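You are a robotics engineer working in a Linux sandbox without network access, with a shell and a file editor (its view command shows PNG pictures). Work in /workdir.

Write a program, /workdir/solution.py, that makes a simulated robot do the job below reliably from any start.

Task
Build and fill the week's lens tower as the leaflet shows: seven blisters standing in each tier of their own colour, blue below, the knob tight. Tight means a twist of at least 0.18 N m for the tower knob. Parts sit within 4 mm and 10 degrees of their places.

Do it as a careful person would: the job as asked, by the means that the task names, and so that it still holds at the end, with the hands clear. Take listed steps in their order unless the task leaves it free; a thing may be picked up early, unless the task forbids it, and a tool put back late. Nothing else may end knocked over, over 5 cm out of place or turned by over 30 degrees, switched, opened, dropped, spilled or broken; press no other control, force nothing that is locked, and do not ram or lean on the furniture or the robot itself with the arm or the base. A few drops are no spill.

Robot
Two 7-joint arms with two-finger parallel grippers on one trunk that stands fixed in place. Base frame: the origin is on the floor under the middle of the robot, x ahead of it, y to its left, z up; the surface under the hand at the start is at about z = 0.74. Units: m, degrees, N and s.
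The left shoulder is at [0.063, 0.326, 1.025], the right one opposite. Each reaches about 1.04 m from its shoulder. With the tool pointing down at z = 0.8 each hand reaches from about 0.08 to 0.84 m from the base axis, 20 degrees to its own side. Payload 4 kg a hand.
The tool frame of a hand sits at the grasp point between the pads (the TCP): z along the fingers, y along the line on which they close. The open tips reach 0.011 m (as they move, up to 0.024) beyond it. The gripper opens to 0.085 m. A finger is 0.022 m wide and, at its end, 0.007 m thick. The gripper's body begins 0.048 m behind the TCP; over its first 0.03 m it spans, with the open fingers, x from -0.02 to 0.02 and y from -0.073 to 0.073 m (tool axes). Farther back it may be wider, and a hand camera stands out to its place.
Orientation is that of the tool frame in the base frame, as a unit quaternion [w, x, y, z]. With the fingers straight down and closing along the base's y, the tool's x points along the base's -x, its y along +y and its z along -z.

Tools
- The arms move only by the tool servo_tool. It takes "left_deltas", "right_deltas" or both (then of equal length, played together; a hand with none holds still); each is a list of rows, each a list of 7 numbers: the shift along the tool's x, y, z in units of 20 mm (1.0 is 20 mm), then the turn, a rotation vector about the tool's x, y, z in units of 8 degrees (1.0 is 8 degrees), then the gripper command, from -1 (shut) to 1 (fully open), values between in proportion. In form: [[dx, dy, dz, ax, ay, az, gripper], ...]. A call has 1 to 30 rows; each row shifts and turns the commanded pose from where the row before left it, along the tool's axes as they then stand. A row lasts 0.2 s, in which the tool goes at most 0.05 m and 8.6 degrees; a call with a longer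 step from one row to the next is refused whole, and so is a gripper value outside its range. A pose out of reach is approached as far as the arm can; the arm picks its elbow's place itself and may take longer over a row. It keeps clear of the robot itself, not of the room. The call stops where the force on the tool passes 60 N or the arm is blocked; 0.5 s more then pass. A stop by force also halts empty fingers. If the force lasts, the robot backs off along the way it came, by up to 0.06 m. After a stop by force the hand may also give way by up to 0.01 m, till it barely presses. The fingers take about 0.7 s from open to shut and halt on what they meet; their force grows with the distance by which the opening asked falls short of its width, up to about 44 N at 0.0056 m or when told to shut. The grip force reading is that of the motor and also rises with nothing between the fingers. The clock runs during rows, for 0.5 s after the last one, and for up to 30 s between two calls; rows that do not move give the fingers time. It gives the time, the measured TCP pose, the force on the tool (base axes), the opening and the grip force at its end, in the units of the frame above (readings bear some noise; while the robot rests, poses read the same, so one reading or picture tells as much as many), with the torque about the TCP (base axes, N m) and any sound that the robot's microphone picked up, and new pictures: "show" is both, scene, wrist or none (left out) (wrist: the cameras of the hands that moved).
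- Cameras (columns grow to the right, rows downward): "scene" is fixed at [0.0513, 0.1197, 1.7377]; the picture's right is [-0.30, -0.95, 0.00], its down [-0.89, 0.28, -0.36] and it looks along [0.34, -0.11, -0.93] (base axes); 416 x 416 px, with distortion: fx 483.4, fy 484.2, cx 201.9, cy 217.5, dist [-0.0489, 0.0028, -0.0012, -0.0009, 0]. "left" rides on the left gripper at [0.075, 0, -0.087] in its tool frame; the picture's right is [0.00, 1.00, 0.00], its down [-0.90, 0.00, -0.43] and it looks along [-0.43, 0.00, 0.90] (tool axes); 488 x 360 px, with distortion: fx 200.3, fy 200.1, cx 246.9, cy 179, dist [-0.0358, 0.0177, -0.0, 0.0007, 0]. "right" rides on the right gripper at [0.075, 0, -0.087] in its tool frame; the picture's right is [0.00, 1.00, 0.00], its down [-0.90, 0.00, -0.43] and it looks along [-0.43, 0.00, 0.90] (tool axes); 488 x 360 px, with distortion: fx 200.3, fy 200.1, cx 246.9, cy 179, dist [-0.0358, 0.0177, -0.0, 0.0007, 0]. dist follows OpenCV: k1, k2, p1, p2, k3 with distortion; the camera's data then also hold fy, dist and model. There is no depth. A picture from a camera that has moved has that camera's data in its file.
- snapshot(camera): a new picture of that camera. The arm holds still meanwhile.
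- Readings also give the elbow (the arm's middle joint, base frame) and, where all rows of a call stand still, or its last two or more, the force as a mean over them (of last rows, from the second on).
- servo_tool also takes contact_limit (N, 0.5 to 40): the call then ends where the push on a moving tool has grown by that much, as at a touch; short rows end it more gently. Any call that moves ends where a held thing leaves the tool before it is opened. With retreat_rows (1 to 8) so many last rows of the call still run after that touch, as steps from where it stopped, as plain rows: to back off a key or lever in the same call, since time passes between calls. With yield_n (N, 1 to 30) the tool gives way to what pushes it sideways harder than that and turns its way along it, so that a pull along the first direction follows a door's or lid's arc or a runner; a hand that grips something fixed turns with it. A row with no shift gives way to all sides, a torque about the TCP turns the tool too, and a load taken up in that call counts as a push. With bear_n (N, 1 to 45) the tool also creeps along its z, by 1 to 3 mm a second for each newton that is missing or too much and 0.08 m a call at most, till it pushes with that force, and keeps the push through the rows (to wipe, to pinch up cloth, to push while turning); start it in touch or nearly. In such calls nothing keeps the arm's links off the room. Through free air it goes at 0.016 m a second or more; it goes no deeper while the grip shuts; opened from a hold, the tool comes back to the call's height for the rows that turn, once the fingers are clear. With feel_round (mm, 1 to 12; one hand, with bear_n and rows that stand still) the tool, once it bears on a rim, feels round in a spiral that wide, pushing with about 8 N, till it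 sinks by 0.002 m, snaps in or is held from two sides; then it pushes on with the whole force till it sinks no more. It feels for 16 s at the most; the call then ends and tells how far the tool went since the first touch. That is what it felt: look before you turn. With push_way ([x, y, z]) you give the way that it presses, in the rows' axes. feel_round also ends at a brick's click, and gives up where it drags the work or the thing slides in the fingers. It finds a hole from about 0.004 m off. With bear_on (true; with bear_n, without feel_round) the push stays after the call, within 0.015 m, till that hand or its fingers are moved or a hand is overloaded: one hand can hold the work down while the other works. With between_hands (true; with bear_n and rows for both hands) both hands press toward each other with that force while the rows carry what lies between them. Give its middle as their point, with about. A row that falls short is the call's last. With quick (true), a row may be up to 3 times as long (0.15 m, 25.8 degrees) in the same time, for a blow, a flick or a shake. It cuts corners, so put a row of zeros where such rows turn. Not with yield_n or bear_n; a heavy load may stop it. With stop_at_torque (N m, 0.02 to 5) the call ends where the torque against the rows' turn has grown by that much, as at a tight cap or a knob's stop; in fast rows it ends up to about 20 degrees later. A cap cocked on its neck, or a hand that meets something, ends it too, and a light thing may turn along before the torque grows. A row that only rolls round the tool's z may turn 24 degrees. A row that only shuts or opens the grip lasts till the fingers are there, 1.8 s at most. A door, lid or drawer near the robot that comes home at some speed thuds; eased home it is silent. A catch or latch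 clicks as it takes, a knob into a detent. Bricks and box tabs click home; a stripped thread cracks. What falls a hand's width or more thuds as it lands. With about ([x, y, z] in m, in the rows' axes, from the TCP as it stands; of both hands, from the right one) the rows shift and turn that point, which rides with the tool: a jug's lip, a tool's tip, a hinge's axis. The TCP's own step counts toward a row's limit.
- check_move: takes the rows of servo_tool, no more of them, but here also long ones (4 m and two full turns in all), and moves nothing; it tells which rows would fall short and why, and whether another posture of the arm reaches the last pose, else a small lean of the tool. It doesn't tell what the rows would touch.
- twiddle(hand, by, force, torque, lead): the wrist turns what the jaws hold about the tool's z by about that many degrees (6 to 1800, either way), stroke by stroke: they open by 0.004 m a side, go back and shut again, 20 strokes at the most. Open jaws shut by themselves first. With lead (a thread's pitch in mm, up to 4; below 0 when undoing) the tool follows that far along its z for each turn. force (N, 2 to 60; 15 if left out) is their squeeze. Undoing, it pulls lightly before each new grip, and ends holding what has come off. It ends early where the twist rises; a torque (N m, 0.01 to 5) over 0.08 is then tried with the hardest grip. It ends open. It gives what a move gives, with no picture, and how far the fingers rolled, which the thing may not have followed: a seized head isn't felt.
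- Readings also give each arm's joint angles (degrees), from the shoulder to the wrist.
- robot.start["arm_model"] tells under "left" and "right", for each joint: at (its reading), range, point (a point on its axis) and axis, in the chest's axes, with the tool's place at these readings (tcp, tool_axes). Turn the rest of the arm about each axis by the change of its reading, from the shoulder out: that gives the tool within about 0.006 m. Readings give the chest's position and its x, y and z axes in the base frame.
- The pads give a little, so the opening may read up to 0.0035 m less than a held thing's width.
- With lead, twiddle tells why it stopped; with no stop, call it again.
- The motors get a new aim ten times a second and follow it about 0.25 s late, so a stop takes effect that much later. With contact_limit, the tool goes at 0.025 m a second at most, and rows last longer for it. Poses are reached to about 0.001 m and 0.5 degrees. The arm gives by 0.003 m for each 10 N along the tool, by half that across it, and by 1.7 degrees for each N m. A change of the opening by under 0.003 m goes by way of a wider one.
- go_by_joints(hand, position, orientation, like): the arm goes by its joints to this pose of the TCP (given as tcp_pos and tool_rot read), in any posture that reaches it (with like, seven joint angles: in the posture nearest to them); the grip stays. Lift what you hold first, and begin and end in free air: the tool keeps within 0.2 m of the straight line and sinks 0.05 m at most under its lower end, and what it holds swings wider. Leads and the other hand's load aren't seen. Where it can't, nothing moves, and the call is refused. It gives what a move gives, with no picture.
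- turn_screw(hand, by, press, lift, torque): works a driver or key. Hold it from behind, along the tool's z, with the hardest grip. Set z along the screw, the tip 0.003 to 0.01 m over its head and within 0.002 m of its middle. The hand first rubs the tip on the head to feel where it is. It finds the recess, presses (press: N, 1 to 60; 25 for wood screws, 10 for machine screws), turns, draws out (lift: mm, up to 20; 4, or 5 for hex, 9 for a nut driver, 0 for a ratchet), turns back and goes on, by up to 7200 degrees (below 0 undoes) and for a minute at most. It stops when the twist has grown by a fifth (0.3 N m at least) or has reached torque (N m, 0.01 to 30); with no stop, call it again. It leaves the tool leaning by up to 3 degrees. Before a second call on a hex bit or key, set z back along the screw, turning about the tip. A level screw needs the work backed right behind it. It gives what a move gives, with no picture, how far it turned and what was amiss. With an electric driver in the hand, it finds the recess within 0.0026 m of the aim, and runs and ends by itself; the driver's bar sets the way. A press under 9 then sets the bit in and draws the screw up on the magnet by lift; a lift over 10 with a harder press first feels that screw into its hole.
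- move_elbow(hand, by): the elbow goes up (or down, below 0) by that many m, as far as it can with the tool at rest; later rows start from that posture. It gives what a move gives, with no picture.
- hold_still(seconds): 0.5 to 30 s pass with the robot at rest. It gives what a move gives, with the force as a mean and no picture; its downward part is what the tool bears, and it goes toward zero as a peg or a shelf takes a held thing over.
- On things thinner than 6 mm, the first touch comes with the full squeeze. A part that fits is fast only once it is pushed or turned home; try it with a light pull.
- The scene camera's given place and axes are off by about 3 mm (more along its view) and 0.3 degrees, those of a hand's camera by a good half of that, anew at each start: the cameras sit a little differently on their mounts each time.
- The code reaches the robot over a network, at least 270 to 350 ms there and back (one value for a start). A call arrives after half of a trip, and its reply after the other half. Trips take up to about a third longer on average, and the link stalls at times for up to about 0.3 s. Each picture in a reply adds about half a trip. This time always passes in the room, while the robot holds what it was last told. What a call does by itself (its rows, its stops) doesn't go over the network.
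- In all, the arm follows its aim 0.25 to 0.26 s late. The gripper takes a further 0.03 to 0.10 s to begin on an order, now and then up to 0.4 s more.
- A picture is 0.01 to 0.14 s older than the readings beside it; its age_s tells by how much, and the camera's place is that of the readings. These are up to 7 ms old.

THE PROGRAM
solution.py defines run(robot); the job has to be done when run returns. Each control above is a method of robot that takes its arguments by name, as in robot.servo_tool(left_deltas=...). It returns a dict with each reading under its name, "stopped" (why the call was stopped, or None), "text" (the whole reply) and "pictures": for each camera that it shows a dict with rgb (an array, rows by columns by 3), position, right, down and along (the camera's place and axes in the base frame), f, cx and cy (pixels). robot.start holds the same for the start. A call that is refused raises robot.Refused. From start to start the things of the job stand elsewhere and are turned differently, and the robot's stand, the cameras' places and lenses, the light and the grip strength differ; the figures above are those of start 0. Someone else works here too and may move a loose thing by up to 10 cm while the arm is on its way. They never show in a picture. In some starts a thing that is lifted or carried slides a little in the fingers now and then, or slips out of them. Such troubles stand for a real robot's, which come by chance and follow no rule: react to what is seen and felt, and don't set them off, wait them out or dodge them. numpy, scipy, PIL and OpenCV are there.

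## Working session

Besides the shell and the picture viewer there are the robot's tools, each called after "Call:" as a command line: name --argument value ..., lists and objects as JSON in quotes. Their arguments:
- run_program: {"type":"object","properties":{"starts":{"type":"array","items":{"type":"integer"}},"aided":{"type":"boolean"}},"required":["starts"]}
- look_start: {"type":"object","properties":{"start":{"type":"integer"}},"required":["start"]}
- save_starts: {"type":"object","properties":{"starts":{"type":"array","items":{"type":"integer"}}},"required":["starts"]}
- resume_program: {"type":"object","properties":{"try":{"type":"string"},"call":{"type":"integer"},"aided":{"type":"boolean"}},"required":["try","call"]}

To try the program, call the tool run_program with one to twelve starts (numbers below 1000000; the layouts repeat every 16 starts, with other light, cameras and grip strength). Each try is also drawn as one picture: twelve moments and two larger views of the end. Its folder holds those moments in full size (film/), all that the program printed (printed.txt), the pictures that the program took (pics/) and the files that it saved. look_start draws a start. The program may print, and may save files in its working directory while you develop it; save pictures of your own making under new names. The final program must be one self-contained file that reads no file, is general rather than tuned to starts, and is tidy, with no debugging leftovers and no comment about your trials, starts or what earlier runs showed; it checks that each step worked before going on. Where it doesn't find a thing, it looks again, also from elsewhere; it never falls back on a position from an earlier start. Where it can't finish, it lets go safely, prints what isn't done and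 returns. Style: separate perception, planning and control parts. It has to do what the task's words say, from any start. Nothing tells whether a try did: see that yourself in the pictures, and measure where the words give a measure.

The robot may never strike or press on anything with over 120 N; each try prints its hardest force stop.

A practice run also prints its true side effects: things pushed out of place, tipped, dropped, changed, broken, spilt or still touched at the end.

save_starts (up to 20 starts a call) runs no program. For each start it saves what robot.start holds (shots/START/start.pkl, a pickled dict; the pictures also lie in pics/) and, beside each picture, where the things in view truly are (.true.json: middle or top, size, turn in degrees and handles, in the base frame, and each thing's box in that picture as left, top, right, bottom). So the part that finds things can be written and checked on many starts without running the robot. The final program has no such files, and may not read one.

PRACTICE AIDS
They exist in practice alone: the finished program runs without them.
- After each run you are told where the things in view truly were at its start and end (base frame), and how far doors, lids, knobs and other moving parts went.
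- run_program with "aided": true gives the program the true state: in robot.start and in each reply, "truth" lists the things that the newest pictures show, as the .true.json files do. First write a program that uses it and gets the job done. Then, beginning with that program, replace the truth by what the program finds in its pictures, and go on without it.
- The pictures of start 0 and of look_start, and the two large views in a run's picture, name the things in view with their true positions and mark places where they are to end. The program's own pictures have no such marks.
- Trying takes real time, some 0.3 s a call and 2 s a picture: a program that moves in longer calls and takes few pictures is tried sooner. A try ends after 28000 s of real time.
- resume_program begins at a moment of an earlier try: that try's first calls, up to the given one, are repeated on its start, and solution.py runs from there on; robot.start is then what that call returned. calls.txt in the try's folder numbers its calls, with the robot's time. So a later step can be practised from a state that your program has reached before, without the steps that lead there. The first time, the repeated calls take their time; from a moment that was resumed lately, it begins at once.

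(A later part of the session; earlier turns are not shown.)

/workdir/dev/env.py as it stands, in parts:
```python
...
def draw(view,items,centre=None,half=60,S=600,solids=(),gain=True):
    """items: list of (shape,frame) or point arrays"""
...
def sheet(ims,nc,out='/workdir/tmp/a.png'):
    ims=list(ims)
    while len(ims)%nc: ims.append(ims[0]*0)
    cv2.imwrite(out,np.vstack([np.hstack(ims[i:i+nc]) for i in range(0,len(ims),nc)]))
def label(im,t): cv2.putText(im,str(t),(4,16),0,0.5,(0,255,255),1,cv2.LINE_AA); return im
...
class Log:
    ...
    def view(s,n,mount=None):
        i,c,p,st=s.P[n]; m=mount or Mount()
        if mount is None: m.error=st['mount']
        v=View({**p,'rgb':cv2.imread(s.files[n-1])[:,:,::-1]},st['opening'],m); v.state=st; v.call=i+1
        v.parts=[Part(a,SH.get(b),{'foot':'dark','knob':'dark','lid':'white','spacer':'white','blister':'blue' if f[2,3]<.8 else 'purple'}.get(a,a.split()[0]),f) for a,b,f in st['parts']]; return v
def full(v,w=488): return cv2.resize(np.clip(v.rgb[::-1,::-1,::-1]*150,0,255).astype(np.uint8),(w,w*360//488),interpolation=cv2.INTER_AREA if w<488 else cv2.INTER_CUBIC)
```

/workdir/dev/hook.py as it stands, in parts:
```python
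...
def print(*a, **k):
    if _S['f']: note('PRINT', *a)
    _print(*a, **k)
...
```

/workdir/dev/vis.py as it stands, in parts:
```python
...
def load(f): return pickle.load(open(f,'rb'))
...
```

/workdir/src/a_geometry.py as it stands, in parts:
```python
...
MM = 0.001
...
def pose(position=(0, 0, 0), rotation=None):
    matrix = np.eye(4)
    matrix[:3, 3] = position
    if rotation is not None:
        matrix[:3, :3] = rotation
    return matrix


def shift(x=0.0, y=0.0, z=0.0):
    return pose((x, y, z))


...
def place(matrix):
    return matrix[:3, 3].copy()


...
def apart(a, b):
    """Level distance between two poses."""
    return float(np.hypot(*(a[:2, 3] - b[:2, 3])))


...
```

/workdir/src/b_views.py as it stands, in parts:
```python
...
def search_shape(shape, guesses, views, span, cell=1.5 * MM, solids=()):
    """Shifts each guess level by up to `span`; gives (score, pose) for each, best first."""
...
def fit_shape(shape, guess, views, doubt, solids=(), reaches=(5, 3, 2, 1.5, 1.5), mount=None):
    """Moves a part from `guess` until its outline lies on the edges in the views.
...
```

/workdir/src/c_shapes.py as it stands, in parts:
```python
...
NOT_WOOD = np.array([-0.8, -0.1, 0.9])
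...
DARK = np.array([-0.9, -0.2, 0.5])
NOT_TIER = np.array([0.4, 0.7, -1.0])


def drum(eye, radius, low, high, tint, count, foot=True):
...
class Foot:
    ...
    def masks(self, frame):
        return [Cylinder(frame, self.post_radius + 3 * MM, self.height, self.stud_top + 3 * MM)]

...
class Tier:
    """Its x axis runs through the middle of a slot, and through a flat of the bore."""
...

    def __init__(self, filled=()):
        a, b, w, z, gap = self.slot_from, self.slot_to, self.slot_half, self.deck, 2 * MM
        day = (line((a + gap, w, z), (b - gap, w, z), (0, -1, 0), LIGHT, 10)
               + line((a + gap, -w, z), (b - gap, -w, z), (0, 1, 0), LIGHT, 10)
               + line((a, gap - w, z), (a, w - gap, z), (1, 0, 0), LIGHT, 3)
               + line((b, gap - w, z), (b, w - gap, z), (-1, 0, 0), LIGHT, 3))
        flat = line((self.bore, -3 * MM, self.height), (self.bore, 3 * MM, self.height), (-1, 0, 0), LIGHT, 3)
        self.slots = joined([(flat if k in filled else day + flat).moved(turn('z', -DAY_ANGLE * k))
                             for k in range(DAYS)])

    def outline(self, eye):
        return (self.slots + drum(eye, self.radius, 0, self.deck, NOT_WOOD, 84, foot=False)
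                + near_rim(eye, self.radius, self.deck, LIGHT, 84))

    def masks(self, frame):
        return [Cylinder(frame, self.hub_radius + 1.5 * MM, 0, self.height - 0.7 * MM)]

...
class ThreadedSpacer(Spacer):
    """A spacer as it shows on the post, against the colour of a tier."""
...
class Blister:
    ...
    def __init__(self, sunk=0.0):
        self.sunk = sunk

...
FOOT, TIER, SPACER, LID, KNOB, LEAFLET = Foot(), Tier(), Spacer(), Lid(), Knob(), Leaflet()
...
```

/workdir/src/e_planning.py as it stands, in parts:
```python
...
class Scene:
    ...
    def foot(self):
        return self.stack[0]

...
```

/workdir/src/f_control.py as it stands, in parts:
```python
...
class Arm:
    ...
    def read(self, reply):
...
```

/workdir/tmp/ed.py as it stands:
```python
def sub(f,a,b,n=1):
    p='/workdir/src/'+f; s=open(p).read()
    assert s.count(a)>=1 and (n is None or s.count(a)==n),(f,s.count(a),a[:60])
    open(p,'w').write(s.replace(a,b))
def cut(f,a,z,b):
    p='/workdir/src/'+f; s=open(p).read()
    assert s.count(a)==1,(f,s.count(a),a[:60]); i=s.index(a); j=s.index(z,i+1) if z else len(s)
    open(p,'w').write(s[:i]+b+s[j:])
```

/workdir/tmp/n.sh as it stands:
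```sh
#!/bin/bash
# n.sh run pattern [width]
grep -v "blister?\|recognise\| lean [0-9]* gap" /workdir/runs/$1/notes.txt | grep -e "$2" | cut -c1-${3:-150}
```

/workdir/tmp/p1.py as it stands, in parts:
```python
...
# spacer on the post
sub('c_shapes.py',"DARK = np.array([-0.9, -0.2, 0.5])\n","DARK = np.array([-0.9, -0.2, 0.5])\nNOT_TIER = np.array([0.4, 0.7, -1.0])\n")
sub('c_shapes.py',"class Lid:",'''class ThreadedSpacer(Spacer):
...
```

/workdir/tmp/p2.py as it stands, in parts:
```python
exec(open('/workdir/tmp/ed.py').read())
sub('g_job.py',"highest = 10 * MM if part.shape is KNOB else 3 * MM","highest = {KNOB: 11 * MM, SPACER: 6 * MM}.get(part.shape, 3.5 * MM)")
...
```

```bash
cd /workdir; tmp/n.sh 022_start4 . | sed -n 9,28p; echo; tmp/n.sh 022_start0 "lower\|on post\|PRINT\|hold [psl]\|grip [ps].*[rd] \|tower.*load" | grep -v "blister\|tower foot share 0.[89]" | sed -n 1,48p
```

```text
[53 110 p15] stock leaflet (627.2 -46.2 744.0 y10.5 t0.0)
[53 110 p15] stock foot (470.8 52.4 740.0 y-0.0 t0.0)
[56 120 p16] tower foot share 0.37 n 93 moved [ 1.  -8.2] -0.0 
[56 120 p16] tower foot share 0.24 n 94 moved [-2.   1.5] -0.0 
[59 124 p17] tower foot share 0.40 n 94 moved [ 0.9 -8.6] -0.0 
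[59 124 p17] tower foot share 0.46 n 95 moved [-4.9 -0.9] 0.0 
[62 127 p18] tower foot share 0.51 n 97 moved [-0.1 -8.5] -0.0 
[68 135 p20] grip blue tier left rank 0 w 34 lean 34 (494.9 225.6 794.9 y-94.3 t146.0)
[71 141 p20] closed 33.3 [0.6 0.1 0. ] [-0.4 -0.3  0.3]
[75 147 p21]    TRUE hold blue tier [-0.1 -1.3 -0.4] z 924 {'yaw': -90.0, 'tilt': 0}
[75 147 p21] hold blue tier [0.7 0.7 0.1] [-1.5 -0.8 -1.3] [ 0.4  0.1 -0.1]
[75 147 p21] tower foot share 0.48 n 63 moved [-2.1  0.3] -0.0 load
[78 151 p22]    TRUE hold blue tier [1.2 0.2 1.3] z 946 {'yaw': -86.0, 'tilt': 14}
[78 151 p22] tower foot share 0.00 n 0 moved [-6. -3.] 0.0 load
[78 151 p22] tower foot share 0.00 n 0 moved [-6. -3.] 0.0 load
[81 154 p23]    TRUE hold blue tier [1.9 0.6 0.6] z 921 {'yaw': -86.0, 'tilt': 14}
[81 154 p23] tower foot share 0.76 n 17 moved [-1.2  3.2] 0.0 load
[81 154 p23] tower foot share 0.17 n 12 moved [-4.8 -7.1] -0.0 load
[84 158 p24]    TRUE hold blue tier [1.3 0.6 1.1] z 978 {'yaw': -86.0, 'tilt': 14}
[84 158 p24] tower foot share 0.00 n 0 moved [-6. -3.] 0.0 load

[62 112 p16] tower foot share 0.79 n 62 moved [-0.4  1.3] 0.0 load
[67 129 p16] lower blue tier False [ 0.2 -2.4 -1.4] F [ 0.2 -0.6  2.9]
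[72 134 p17] on post blue tier share 0.97 n 207 [-0.1 -2.  -2.5] -0.0
[159 286 p34] tower foot share 1.00 n 35 moved [ 0.1 -2. ] 0.0 load
[184 329 p37] tower foot share 1.00 n 31 moved [ 0.4 -1.4] -0.0 load
[208 375 p40] tower foot share 1.00 n 32 moved [-0.3 -1.8] 0.0 load
[234 412 p43] tower foot share 1.00 n 34 moved [ 0.3 -2.2] 0.0 load
[258 448 p46] tower foot share 1.00 n 33 moved [-0.2 -3. ] 0.0 load
[280 491 p49] grip spacer left rank 0 w 31 lean 34 (250.5 338.4 786.7 y120.0 t146.0)
[290 507 p50]    TRUE hold spacer [-0.9 -0.2  0.1] z 934 {'yaw': 109.0, 'tilt': 1}
[290 507 p50] hold spacer [0.7 0.5 0.1] [ 0.4 -0.3  0.8] [ 0.5  0.8 -0. ]
[290 507 p50] tower blue tier share 0.81 n 42 moved [-0.  -1.5] 0.0 load
[293 513 p50] lower spacer True [ 0.9 -0.1 84.6] F [ 0.  -2.6 -0.1]
[295 516 p50] lower spacer True [ 0.6  0.3 85.8] F [ 1.  -3.7  1.3]
[297 524 p50] lower spacer False [ 0.6 -1.1  1.1] F [-0.4  0.3  0.4]
[302 531 p51] on post spacer share 0.53 n 17 [ 0.6 -0.3 -0.5] -0.0
[310 546 p53] grip purple tier right rank 0 w 34 lean 0 (495.5 -118.0 792.7 y-79.2 t180.0)
[318 560 p54]    TRUE hold purple tier [-0.5  0.4 -0.5] z 930 {'yaw': -90.0, 'tilt': 0}
[318 560 p54] hold purple tier [1.  1.  0.3] [-0.2 -0.   0.8] [0.3 0.2 0.3]
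[318 560 p54] tower blue tier share 1.00 n 12 moved [-0.2  2.3] 0.0 load
[321 565 p55]    TRUE hold purple tier [ 0.3 -0.5 -0.6] z 919 {'yaw': -71.0, 'tilt': 20}
[321 565 p55] tower blue tier share 0.96 n 23 moved [0.4 2.6] -0.0 load
[321 565 p55] tower blue tier share 0.21 n 24 moved [-6.5 -5.1] 0.0 load
[324 572 p56]    TRUE hold purple tier [ 0.2 -0.5 -1.6] z 970 {'yaw': -41.0, 'tilt': 20}
[324 572 p56] tower blue tier share 1.00 n 20 moved [-0.5  2.2] 0.0 load
[324 572 p56] tower blue tier share 0.43 n 7 moved [2.6 7. ] 0.0 load
[327 578 p57]    TRUE hold purple tier [ 0.5 -0.4 -1.3] z 1029 {'yaw': -41.0, 'tilt': 20}
[327 578 p57] tower blue tier share 1.00 n 12 moved [-1.1  2.1] 0.0 load
[327 578 p57] tower blue tier share 0.68 n 22 moved [0.4 5. ] 0.0 load
[327 578 p57] PRINT the tower is out of sight
[340 632 p59] grip purple tier right rank 0 w 34 lean 0 (508.0 -139.9 792.7 y-15.0 t180.0)
[348 646 p60]    TRUE hold purple tier [ 0.5 -0.4 -0.2] z 933 {'yaw': -38.0, 'tilt': 1}
[348 646 p60] hold purple tier [1.  1.  0.4] [ 0.1 -0.2  0.1] [0.6 0.5 0. ]
[348 646 p60] tower blue tier share 0.78 n 9 moved [-0.6  2.2] 0.0 load
[351 650 p61]    TRUE hold purple tier [ 0.3  0.3 -0.4] z 920 {'yaw': -41.0, 'tilt': 20}
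[351 650 p61] tower blue tier share 0.92 n 24 moved [-0.1  2.8] -0.0 load
[351 650 p61] tower blue tier share 0.12 n 33 moved [ 1.1 -5.7] -0.0 load
[354 656 p62]    TRUE hold purple tier [ 0.4 -0.9 -0.7] z 972 {'yaw': -41.0, 'tilt': 20}
[354 656 p62] tower blue tier share 1.00 n 19 moved [-0.6  2.2] -0.0 load
[354 656 p62] tower blue tier share 0.00 n 0 moved [-6. -3.] 0.0 load
[357 662 p63]    TRUE hold purple tier [0.6 0.2 0.6] z 1025 {'yaw': -41.0, 'tilt': 20}
[357 662 p63] tower blue tier share 1.00 n 8 moved [-3.  0.] -0.0 load
[357 662 p63] tower blue tier share 0.80 n 20 moved [2.1 2.5] -0.0 load
[357 662 p63] PRINT the tower is out of sight
[370 714 p65] grip purple tier right rank 0 w 34 lean 0 (507.7 -141.2 792.7 y-30.0 t180.0)
[380 731 p66]    TRUE hold purple tier [-0.1 -0.6  0.2] z 931 {'yaw': -38.0, 'tilt': 1}
[380 731 p66] hold purple tier [1.  1.  0.4] [-0.3 -0.7  0.5] [0.  0.7 0.2]
[380 731 p66] tower blue tier share 0.82 n 11 moved [-0.6  1.8] -0.0 load
```

```bash
cd /workdir; tmp/n.sh 022_start0 "lower\|on post\|PRINT" | sed -n 9,32p; echo; tmp/n.sh 022_start8 "lower\|on post\|PRINT\|stopped\|hold [lk]" 190 | head -24; echo;  tmp/n.sh 022_start11 "lower\|on post\|PRINT\|twi\|knob" | head -50; ls -la --time-style=full-iso runs/022_start11/pics | awk '{print $7,$9}' | sed -n '4p;40p;100p;200p;300p;600p'
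```

```text
[392 750 p68] lower purple tier True [ 1.4 -2.5 63.8] F [-1.  -1.  -0.6]
[394 753 p68] lower purple tier True [ 1.6 -1.3 65.7] F [-0.6 -0.3  0. ]
[396 756 p68] lower purple tier True [ 1.3 -2.4 64.1] F [ 1.1 -2.1  0.4]
[398 759 p68] lower purple tier True [ 0.8 -1.5 63.7] F [-0.2 -1.5  0.2]
[400 762 p68] lower purple tier True [-0.7 -1.1 63.3] F [ 0.4 -1.9  1. ]
[402 764 p68] lower purple tier True [ 0.5  1.  67.9] F [-0.4 -2.   1.2]
[404 768 p68] lower purple tier True [-0.1 -1.9 55.4] F [ 0.2 -1.9  1.2]
[406 771 p68] lower purple tier True [ 0.1  2.8 55.7] F [ 2.2 -0.1 -1.8]
[408 774 p68] lower purple tier True [-1.1 -0.7 58.5] F [ 0.3 -0.8 -0.8]
[408 774 p68] PRINT the purple tier does not go down the post
[439 848 p73] lower purple tier False [ 1.9 -1.9  0.5] F [-1.1 -3.3  3.3]
[444 855 p74] on post purple tier share 0.97 n 210 [ 1.4 -1.9 -0.4] 0.3
[638 1192 p100] lower spacer True [ 0.9 -0.6 25.9] F [1.2 0.2 0. ]
[640 1196 p100] lower spacer True [ 0.7  1.1 24.9] F [ 1.3 -2.   1. ]
[642 1199 p100] lower spacer True [ 1.7 -1.3  9.4] F [ 3.5  0.9 -3.3]
[644 1202 p100] lower spacer True [ 2.5 -1.1  7.8] F [ 0.7  1.1 -2.1]
[649 1208 p101] on post spacer share 0.29 n 38 [ 0.2 -0.4  9.6] -0.0
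[652 1211 p102] on post spacer share 0.07 n 29 [0.  0.  0.9] -0.0
[655 1214 p103] on post spacer share 0.03 n 35 [-0.  -0.   1.7] 0.0
[693 1298 p115] PRINT there is no room to grip the spacer
[925 1815 p174] PRINT the spacer could not be picked up
[1039 2049 p198] PRINT the spacer could not be picked up
[1073 2089 p201] PRINT the right arm finds no way
[1188 2348 p225] PRINT the spacer could not be picked up

[67 120 p16] lower blue tier True [ 0.2 -0.2  1.1] F [-0.5 -3.   0. ]
[72 125 p17] on post blue tier share 0.97 n 207 [-0.1 -0.6  0.5] -0.5
[280 474 p50] lower spacer False [ 0.1 -1.1 -1.1] F [ 1.5 -2.   1.4]
[285 480 p51] on post spacer share 1.00 n 46 [-0.8 -0.7  0.9] 0.0
[310 521 p56] lower purple tier False [ 0.7 -0.3 -0.1] F [-1.  -2.7  0.5]
[315 526 p57] on post purple tier share 0.98 n 212 [ 0.6 -0.7 -0.6] 0.1
[358 606 p62] servo_tool stopped stopped in row 13 (right hand): the held thing left the tool; the commanded pose is now the measured one [0.3582, 0.4579, 1.0609] [0.5556, -0.0591, 0.8909]
[358 606 p62] PRINT the purple blister slipped out of the right hand
[421 720 p73] servo_tool stopped stopped in row 6 (right hand): the held thing left the tool; the commanded pose is now the measured one [0.3581, 0.4576, 1.061] [0.396, -0.0865, 0.8703]
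[421 720 p73] PRINT the purple blister slipped out of the right hand
[548 942 p92] lower spacer False [-0.1 -1.   0.9] F [ 3.4 -2.9  1.3]
[553 949 p93] on post spacer share 0.76 n 34 [0.8 0.1 2.6] 0.0
[568 978 p95] servo_tool stopped stopped in row 11 (right hand): the held thing left the tool; the commanded pose is now the measured one [0.3611, 0.4589, 1.0596] [0.4769, 0.0677, 0.9527]
[568 978 p95] PRINT the lid slipped out of the right hand
[597 1023 p102] hold lid [0.8 0.8 0.4] [0.  0.  1.9] [ 0.1 -0.   0. ]
[600 1029 p102] lower lid True [ 0.8 -0.8 13.8] F [-0.2 -2.1  0. ]
[602 1032 p102] lower lid True [-1.  -0.4 13.9] F [-0.3 -2.4  0.8]
[604 1035 p102] lower lid True [ 0.2 -0.7 13.9] F [-0.1 -2.9  0.6]
[606 1038 p102] lower lid True [ 1.2 -0.5 13.8] F [-0.7 -2.6  0.8]
[608 1040 p102] lower lid True [-0.6 -0.4 13.9] F [-0.3 -2.9  0.4]
[610 1043 p102] lower lid True [ 0.6 -0.4 13.7] F [-0.7 -1.2  0.5]
[612 1046 p102] lower lid True [-1.1 -5.5  5.6] F [ 0.  -0.2  0.3]
[614 1049 p102] lower lid True [-1.6 -2.6  8.7] F [-0.4 -1.   0.8]
[616 1052 p102] lower lid True [-0.8 -5.2  4.7] F [-0.6 -0.6 -0.8]

[47 89 p13] stock knob (542.0 -429.3 740.0 y0.0 t0.0)
[68 135 p17] lower blue tier False [-0.1 -0.9 -0.4] F [-1.7  2.7  0.5]
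[73 141 p18] on post blue tier share 0.99 n 206 [-0.  -1.  -1.3] 0.0
[278 504 p51] lower spacer False [-0.7 -0.2 -1.6] F [1.  0.3 0.1]
[283 510 p52] on post spacer share 1.00 n 46 [ 0.  -0.8  0.4] 0.0
[310 560 p57] lower purple tier False [ 0.5 -0.6  0.2] F [ 1.9 -3.   1.6]
[315 566 p58] on post purple tier share 0.98 n 203 [ 0.1 -0.7 -0.5] 0.1
[490 846 p83] lower spacer False [-0.3  0.5 -0.4] F [-0.4 -0.2 -0.2]
[495 851 p84] on post spacer share 1.00 n 32 [-0.  -1.3  2.9] 0.0
[534 910 p93] lower lid False [ 0.  -0.2  1. ] F [-1.   0.1  2.8]
[539 916 p94] on post lid share 1.00 n 61 [-0.  -0.7  1. ] -0.0
[547 928 p96] grip knob right rank 0 w 32 lean 0 (542.2 -429.5 769.0 y-75.0 t180.0)
[556 942 p97] hold knob [0.9 0.9 0.1] [0.4 0.4 1.4] [-1.2 -0.7 -0. ]
[560 948 p97] lower knob True [-0.9 -1.7 -0. ] F [-0.9 -2.5  1. ]
[565 952 p98] on post knob share 1.00 n 40 [0.2 0.1 9.9] -0.0
[568 955 p99] knob 0.74 (594.3 -53.9 908.8 y25.2 t0.0)
[570 1010 p99] twiddle stopped None [0.3597, 0.4617, 1.0601] [0.5941, -0.0537, 0.9365]
[570 1010 p99] twist 720.0 False (593.7 -53.5 935.8 y89.8 t179.5)
[574 1073 p99] twiddle stopped None [0.3597, 0.4617, 1.0601] [0.5932, -0.0532, 0.9354]
[574 1073 p99] twist 720.0 False (592.8 -53.0 934.7 y89.4 t179.4)
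[576 1135 p99] twiddle stopped None [0.3597, 0.4617, 1.0601] [0.5941, -0.0537, 0.9333]
[576 1135 p99] twist 720.0 False (593.7 -53.5 932.6 y89.4 t179.4)
[581 1152 p99] twiddle stopped the twist at the wrist rose to the torque asked for [0.3597, 0.4617, 1.0601] [0.594, -0.0537, 0.9313]
[581 1152 p99] twist 2.0 True (593.6 -53.5 930.6 y71.7 t179.7)
[587 1174 p100] on post knob share 1.00 n 40 [ 0.3 -0.   2.8] -0.0
[590 1176 p101] knob 0.83 (594.3 -54.1 900.8 y25.2 t0.0)
[592 1192 p101] twiddle stopped the twist at the wrist rose to the torque asked for [0.3598, 0.4617, 1.0601] [0.5938, -0.0537, 0.9312]
[592 1192 p101] twist 1.0 True (593.4 -53.6 930.4 y-93.0 t179.7)
[598 1205 p102] on post knob share 1.00 n 40 [ 0.2 -0.1  2.5] 0.0
[601 1207 p103] knob 0.81 (594.4 -54.1 901.5 y25.2 t0.0)
[603 1222 p103] twiddle stopped the twist at the wrist rose to the torque asked for [0.3597, 0.4617, 1.0601] [0.5941, -0.0536, 0.9321]
[603 1222 p103] twist 1.0 True (593.8 -53.7 931.5 y-91.1 t179.8)
[609 1235 p104] on post knob share 1.00 n 40 [ 0.2 -0.1  2.4] -0.0
[612 1238 p105] knob 0.83 (594.2 -54.2 900.6 y25.2 t0.0)
[617 1256 p105] twiddle stopped the twist at the wrist rose to the torque asked for [0.3597, 0.4617, 1.0601] [0.5939, -0.0545, 0.9319]
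[617 1256 p105] twist 1.0 True (593.4 -54.4 930.8 y-91.5 t179.7)
[623 1269 p106] on post knob share 1.00 n 40 [ 0.3 -0.   2.4] 0.0
[629 1279 p108] find again knob [594.4 -54.3 900.4] 2 ('(477.8 317.7 747.0 y-0.1 t33.0)', True)
[646 1309 p113] find again knob [477.7 322.7 763. ] 3 None
[655 1330 p116] find again knob [477.7 322.7 763. ] 3 None
[664 1352 p119] find again knob [520. 380. 763.] 3 None
[673 1374 p122] find again knob [330. 380. 763.] 3 ('(164.3 402.1 780.5 y30.5 t80.0)', False)
[682 1399 p125] find again knob [173.2 404.2 763. ] 3 ('(82.2 391.3 746.9 y-145.6 t29.0)', False)
[712 1440 p128] find again knob [ 82.7 395.8 763. ] 3 ('(79.8 419.2 788.3 y178.9 t27.3)', False)
[746 1469 p128] PRINT the right arm finds no way
[757 1496 p131] find again knob [ 82.7 422.3 763. ] 3 None
[766 1520 p134] find again knob [ 82.7 422.3 763. ] 3 None
[775 1544 p137] find again knob [330. 380. 763.] 3 None
[784 1567 p140] find again knob [330. 140. 763.] 3 None
[793 1591 p143] find again knob [520. 380. 763.] 3 None
00:00:00.000000000 000_left.json
00:00:00.000000000 069_left.json
00:00:00.000000000 1071_left.json
00:00:00.000000000 1214_left.json
00:00:00.000000000 1381_left.json
00:00:00.000000000 1857_left.json
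```

```bash
cd /workdir; tmp/n.sh 022_start8 . 170 | awk -F'[ []' '$2>=553 && $2<=632' | grep -v "check\|no way" | head -50; tmp/n.sh 022_start0 . 170 | awk -F'[ []' '$2>=620 && $2<=655' ; tmp/n.sh 022_start0 "mount"
```

```text
[553 949 p93] tower purple tier share 0.91 n 56 moved [ 0.1 -0.7] 0.0 
[553 949 p93] on post spacer share 0.76 n 34 [0.8 0.1 2.6] 0.0
[561 965 p95] grip lid right rank 0 w 30 lean 0 (406.1 51.1 777.1 y-75.0 t180.0)
[565 971 p95] closed 32.0 [-0.4 -0.3  0.2] [-0.1 -0.2  0.5]
[568 978 p95] servo_tool stopped stopped in row 11 (right hand): the held thing left the tool; the commanded pose is now the measured one [0.3611, 0.4589, 1.0596] [0.4769
[568 978 p95] PRINT the lid slipped out of the right hand
[580 998 p98] find again lid [419.6  53.8 763. ] 3 ('(422.2 51.4 748.0 y-0.0 t0.0)', True)
[586 1006 p100] grip lid left rank 0 w 30 lean 0 (421.6 52.4 777.1 y-75.0 t180.0)
[590 1013 p100] closed 30.9 [ 0.3  0.4 -0.1] [0.6 0.  0.6]
[594 1021 p101] tower purple tier share 0.57 n 28 moved [1.5 7.2] -0.0 load
[597 1023 p102] hold lid [0.8 0.8 0.4] [0.  0.  1.9] [ 0.1 -0.   0. ]
[600 1029 p102] lower lid True [ 0.8 -0.8 13.8] F [-0.2 -2.1  0. ]
[602 1032 p102] lower lid True [-1.  -0.4 13.9] F [-0.3 -2.4  0.8]
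[604 1035 p102] lower lid True [ 0.2 -0.7 13.9] F [-0.1 -2.9  0.6]
[606 1038 p102] lower lid True [ 1.2 -0.5 13.8] F [-0.7 -2.6  0.8]
[608 1040 p102] lower lid True [-0.6 -0.4 13.9] F [-0.3 -2.9  0.4]
[610 1043 p102] lower lid True [ 0.6 -0.4 13.7] F [-0.7 -1.2  0.5]
[612 1046 p102] lower lid True [-1.1 -5.5  5.6] F [ 0.  -0.2  0.3]
[614 1049 p102] lower lid True [-1.6 -2.6  8.7] F [-0.4 -1.   0.8]
[616 1052 p102] lower lid True [-0.8 -5.2  4.7] F [-0.6 -0.6 -0.8]
[621 1057 p103] on post lid share 0.97 n 76 [-0.6 -6.9  1.3] 0.0
[624 1060 p104] on post lid share 0.97 n 80 [-0.7 -7.1  2. ] 0.0
[627 1062 p105] on post lid share 0.97 n 78 [-0.5 -7.1  1.6] 0.0
[624 1169 p99] grip spacer right rank 0 w 31 lean 26 (319.0 -310.9 779.0 y150.0 t154.0)
[628 1176 p99] closed 30.4 [ 0.3  0.6 -0.2] [ 0.  -0.3 -0.7]
[632 1183 p100]    TRUE hold spacer [-0.1  0.8  0.1] z 931 {'yaw': -127.0, 'tilt': 1}
[632 1183 p100] hold spacer [0.8 0.1 0.2] [-0.7  0.6  1.3] [1.1 1.4 0. ]
[632 1183 p100] tower purple tier share 0.68 n 47 moved [ 0.8 -0.2] -0.0 load
[638 1192 p100] lower spacer True [ 0.9 -0.6 25.9] F [1.2 0.2 0. ]
[640 1196 p100] lower spacer True [ 0.7  1.1 24.9] F [ 1.3 -2.   1. ]
[642 1199 p100] lower spacer True [ 1.7 -1.3  9.4] F [ 3.5  0.9 -3.3]
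[644 1202 p100] lower spacer True [ 2.5 -1.1  7.8] F [ 0.7  1.1 -2.1]
[649 1208 p101] tower purple tier share 0.81 n 57 moved [-0.  -0.4] -0.0 
[649 1208 p101] on post spacer share 0.29 n 38 [ 0.2 -0.4  9.6] -0.0
[652 1211 p102] tower purple tier share 0.58 n 59 moved [-4.2  2.2] -0.0 
[652 1211 p102] on post spacer share 0.07 n 29 [0.  0.  0.9] -0.0
[655 1214 p103] tower purple tier share 0.45 n 58 moved [-0.1  0.4] -0.0 
[655 1214 p103] on post spacer share 0.03 n 35 [-0.  -0.   1.7] 0.0
[30 51 p8] mount right [-0.   0.8  0.5] [-0.2  0.1  0. ] [1. 1. 1. 1.] (495.6 -118.0 747.3 y25.8 t0.0)
[44 78 p12] mount left [-0.9 -0.2  1.9] [-0.3  0.1  0. ] [1. 1. 1. 1.] (493.2 256.1 745.8 y26.9 t0.0)
[86 159 p21] mount right [ 0.1  2.1 -0.8] [0. 0. 0.] [1.  0.9 1.  1. ] (470.0 50.2 764.0 y-25.8 t0.0)
[100 185 p25] mount left [-1.3  1.1 -0.3] [-0.2  0.1  0. ] [1.  1.  1.  0.9] (469.8 49.4 764.0 y-25.6 t0.0)
```

```bash
cd /workdir; cat > tmp/g1.py <<'E'
exec(open('/workdir/dev/env.py').read())
ims=[]
L=Log('022_start0')
for n in (101,102,103):
    v=L.view(n); foot=[p for p in v.parts if p.name=='foot'][0]
    solids=[s for p in v.parts for s in p.solids()]+FOOT.masks(foot.pose)
    seat=foot.pose@shift(z=.1104)
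    ims.append(label(draw(v,[(ThreadedSpacer(),seat)],half=55,S=400,solids=solids),n))
L=Log('022_start8')
for n in (101,102,103):
    v=L.view(n); ims.append(label(cv2.resize(full(v),(400,400)),n))
sheet(ims,3)
E
python tmp/g1.py
```

```text
(no output)
```

View /workdir/tmp/a.png

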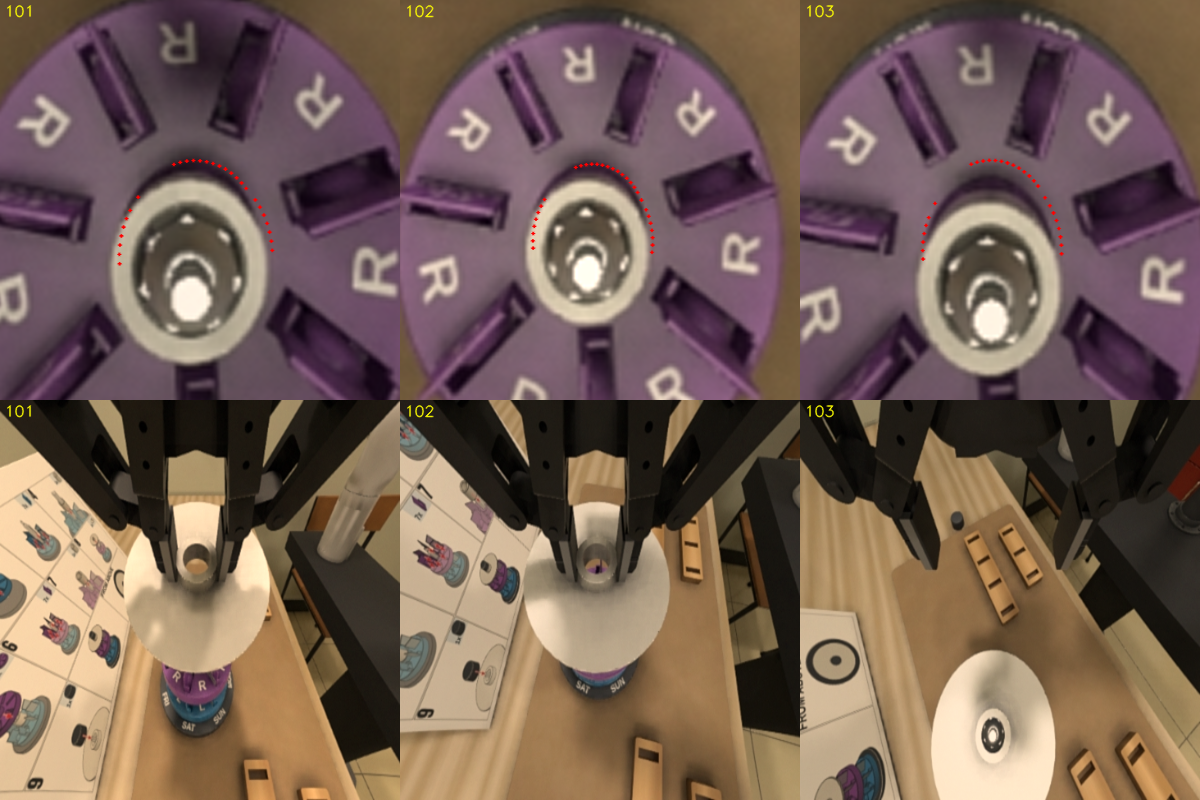

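```bash
cd /workdir; cat > tmp/p3.py <<'E'
exec(open('/workdir/tmp/ed.py').read())
sub('c_shapes.py',"NOT_TIER = np.array([0.4, 0.7, -1.0])\n","NOT_TIER = np.array([0.4, 0.7, -1.0])\nTIER_TINTS = {'blue': np.array([-0.5, 0.3, 0.7]), 'purple': np.array([0.5, -1.0, 0.5])}\n")
sub('c_shapes.py',"def __init__(self, filled=()):\n","def __init__(self, filled=(), tint=NOT_WOOD):\n        self.tint = tint\n")
sub('c_shapes.py',"self.deck, NOT_WOOD, 84, foot=False)","self.deck, self.tint, 84, foot=False)")
E
python tmp/p3.py; cat > tmp/g4.py <<'E'
exec(open('/workdir/dev/env.py').read())
import json
for run,ns in (('022_start0',(44,47,48,50,51,96,97,100,101,102,103)),('022_start8',(47,48,50,51,89,90,92,93)),('022_start11',(48,49,51,52,80,81,83,84))):
  L=Log(run)
  for n in ns:
    v=L.view(n); foot=[p for p in v.parts if p.name=='foot'][0]
    tiers=[p for p in v.parts if 'tier' in p.name and apart(p.pose,foot.pose)<.01]; m=max(tiers,key=lambda p:p.pose[2,3])
    filled=[d for d in range(7) if any(p.name=='blister' and np.linalg.norm(place(p.pose)-place(m.pose@TIER.seat(d)))<.003 for p in v.parts)]
    solids=[s for p in v.parts if p is not m for s in p.solids()]+FOOT.masks(foot.pose)
    if v.state['load']: solids+=SPACER.solids(v.tool@v.state['hold']) if v.state['load']=='spacer' else []
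    T=[t for t in L.L[v.call-1]['reply']['truth'] if t['name']==m.name]
    tr=np.array(T[0]['centre'][:2]) if T else place(m.pose)[:2]*np.nan
    out=''
    for sh in (Tier(filled),Tier(filled,TIER_TINTS[m.colour])):
        g=search_shape(sh,[m.pose],[v],6*MM,solids=solids)[0][1]
        f=fit_shape(sh,g,[v],(4*MM,4*MM,1e-5,1e-3,1e-3,1e-3),solids,(4,2,1.5))
        out+=' | %.2f n%d %s'%(f.share,f.count,np.round((place(f.pose)[:2]-tr)*1e3,1))
    d=v.eye-place(m.pose)
    print(run[4:],n,m.colour,len(filled),v.state['load'],'obl %.0f'%np.degrees(np.arctan2(np.hypot(*d[:2]),d[2])),out)
for s in range(16):
    f=glob.glob('/workdir/shots/%d/**/*scene*.true.json'%s,recursive=True)
    if f:
        T=json.load(open(f[0])); T=T if isinstance(T,list) else T.get('things',T)
        print(s,[(t['name'].split()[-1][:4],round(t['centre'][2]*1e3),t.get('tilt')) for t in T if 'centre' in t and t['name'].split()[-1] in('foot','tier','cover','knob','ring')])
E
python tmp/g4.py
```

```text
start0 44 blue 6 None obl 34  | 0.96 n71 [-0.9 -0.9] | 0.90 n71 [-0.9 -1. ]
start0 47 blue 7 None obl 32  | 0.98 n44 [-0.   0.3] | 0.95 n44 [0.2 1.1]
start0 48 blue 7 None obl 52  | 0.00 n0 [-6.  -2.7] | 0.00 n0 [-6.  -2.7]
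start0 50 blue 7 spacer obl 26  | 0.81 n42 [-0.  -1.2] | 0.82 n45 [-0.1 -1.4]
start0 51 blue 7 None obl 23  | 0.86 n42 [-0.7 -2. ] | 0.76 n42 [-0.5 -2. ]
start0 96 purple 6 purple blister obl 43  | 0.00 n0 [-5.7 -3. ] | 0.00 n0 [-5.7 -3. ]
start0 97 purple 7 None obl 29  | 0.74 n35 [-1.4 -0.6] | 0.83 n35 [-0.8 -0.8]
start0 100 purple 7 spacer obl 30  | 0.68 n47 [-0.6 -0.8] | 0.85 n53 [ 0.7 -1.2]
start0 101 purple 7 None obl 7  | 0.81 n57 [-0.6 -0.2] | 0.98 n56 [-0.5 -0.2]
start0 102 purple 7 None obl 7  | 0.58 n59 [-4.8  2. ] | 1.00 n59 [-0.7 -0.5]
start0 103 purple 7 None obl 7  | 0.45 n58 [-4.9  2.4] | 0.96 n51 [-0.7 -0. ]
start8 47 blue 7 None obl 33  | 1.00 n44 [1.1 0.5] | 0.84 n44 [1.1 0.3]
start8 48 blue 7 None obl 50  | 0.00 n0 [-4.9 -2.5] | 0.00 n0 [-4.9 -2.5]
start8 50 blue 7 spacer obl 27  | 0.83 n41 [-1.3  0.6] | 0.88 n40 [-1.   0.7]
start8 51 blue 7 None obl 24  | 0.83 n46 [-0.4  0.4] | 0.93 n45 [-0.6  0.8]
start8 89 purple 7 None obl 29  | 0.73 n37 [0.9 0.7] | 0.86 n37 [1.1 0.9]
start8 90 purple 7 None obl 56  | 0.00 n0 [-5.1 -2.3] | 0.00 n0 [-5.1 -2.3]
start8 92 purple 7 spacer obl 26  | 0.86 n42 [0.3 1.5] | 1.00 n42 [0.6 1.1]
start8 93 purple 7 None obl 6  | 0.91 n56 [0.4 0.8] | 0.98 n56 [0.6 1.2]
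start11 48 blue 7 None obl 33  | 0.96 n45 [ 0.6 -0.2] | 0.84 n45 [ 0.6 -0.2]
start11 49 blue 7 None obl 40  | 0.00 n0 [-5.4 -3.2] | 0.00 n0 [-5.4 -3.2]
start11 51 blue 7 spacer obl 27  | 0.85 n41 [ 0.3 -2.3] | 0.90 n41 [ 0.7 -2.1]
start11 52 blue 7 None obl 24  | 0.89 n44 [ 0.4 -1.7] | 0.86 n44 [ 0.5 -1.9]
start11 80 purple 7 None obl 29  | 0.74 n35 [-0.7 -0.5] | 0.74 n35 [0.3 0. ]
start11 81 purple 7 None obl 60  | 0.00 n0 [-6.7 -3.5] | 0.00 n0 [-6.7 -3.5]
start11 83 purple 7 spacer obl 26  | 0.85 n40 [ 0.4 -1.6] | 1.00 n41 [ 0.  -1.4]
start11 84 purple 7 None obl 6  | 0.98 n58 [-0.1 -0.2] | 0.98 n58 [-0.  -0.5]
0 [('foot', 829, 0), ('tier', 765, 0), ('ring', 761, 0), ('tier', 765, 0), ('ring', 753, 0)]
1 [('foot', 829, 0), ('tier', 765, 0), ('ring', 761, 0), ('tier', 765, 0), ('ring', 761, 0)]
2 [('foot', 829, 0), ('tier', 765, 0), ('ring', 761, 0), ('tier', 762, 5), ('ring', 757, 19)]
3 [('foot', 829, 0), ('tier', 765, 0), ('ring', 761, 0), ('tier', 765, 0), ('ring', 761, 0)]
4 [('foot', 829, 0), ('tier', 765, 0), ('ring', 761, 0), ('tier', 765, 0), ('ring', 757, 20)]
5 [('foot', 829, 0), ('tier', 765, 0), ('ring', 761, 0), ('tier', 765, 0), ('ring', 753, 0)]
6 [('foot', 829, 0), ('tier', 765, 0), ('ring', 761, 0), ('tier', 765, 0), ('ring', 761, 0)]
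7 [('foot', 829, 0), ('tier', 765, 0), ('ring', 761, 0), ('tier', 765, 0), ('ring', 757, 20)]
8 [('foot', 829, 0), ('tier', 765, 0), ('ring', 757, 20), ('tier', 765, 0), ('ring', 761, 0)]
9 [('foot', 829, 0), ('tier', 765, 0), ('ring', 759, 29), ('tier', 765, 0), ('ring', 753, 0)]
10 [('foot', 829, 0), ('tier', 765, 0), ('ring', 761, 0), ('tier', 765, 0), ('ring', 753, 0)]
11 [('foot', 829, 0), ('tier', 765, 0), ('ring', 761, 0), ('tier', 763, 6), ('ring', 753, 0)]
12 [('foot', 829, 0), ('tier', 765, 0), ('ring', 761, 0), ('tier', 765, 0), ('ring', 761, 0)]
13 [('foot', 829, 0), ('tier', 765, 0), ('ring', 761, 0), ('tier', 765, 0), ('ring', 761, 0)]
14 [('foot', 829, 0), ('tier', 765, 0), ('ring', 753, 0), ('tier', 765, 0), ('ring', 753, 0)]
15 [('foot', 829, 0), ('tier', 765, 0), ('ring', 761, 0), ('tier', 765, 0), ('ring', 761, 0)]
```

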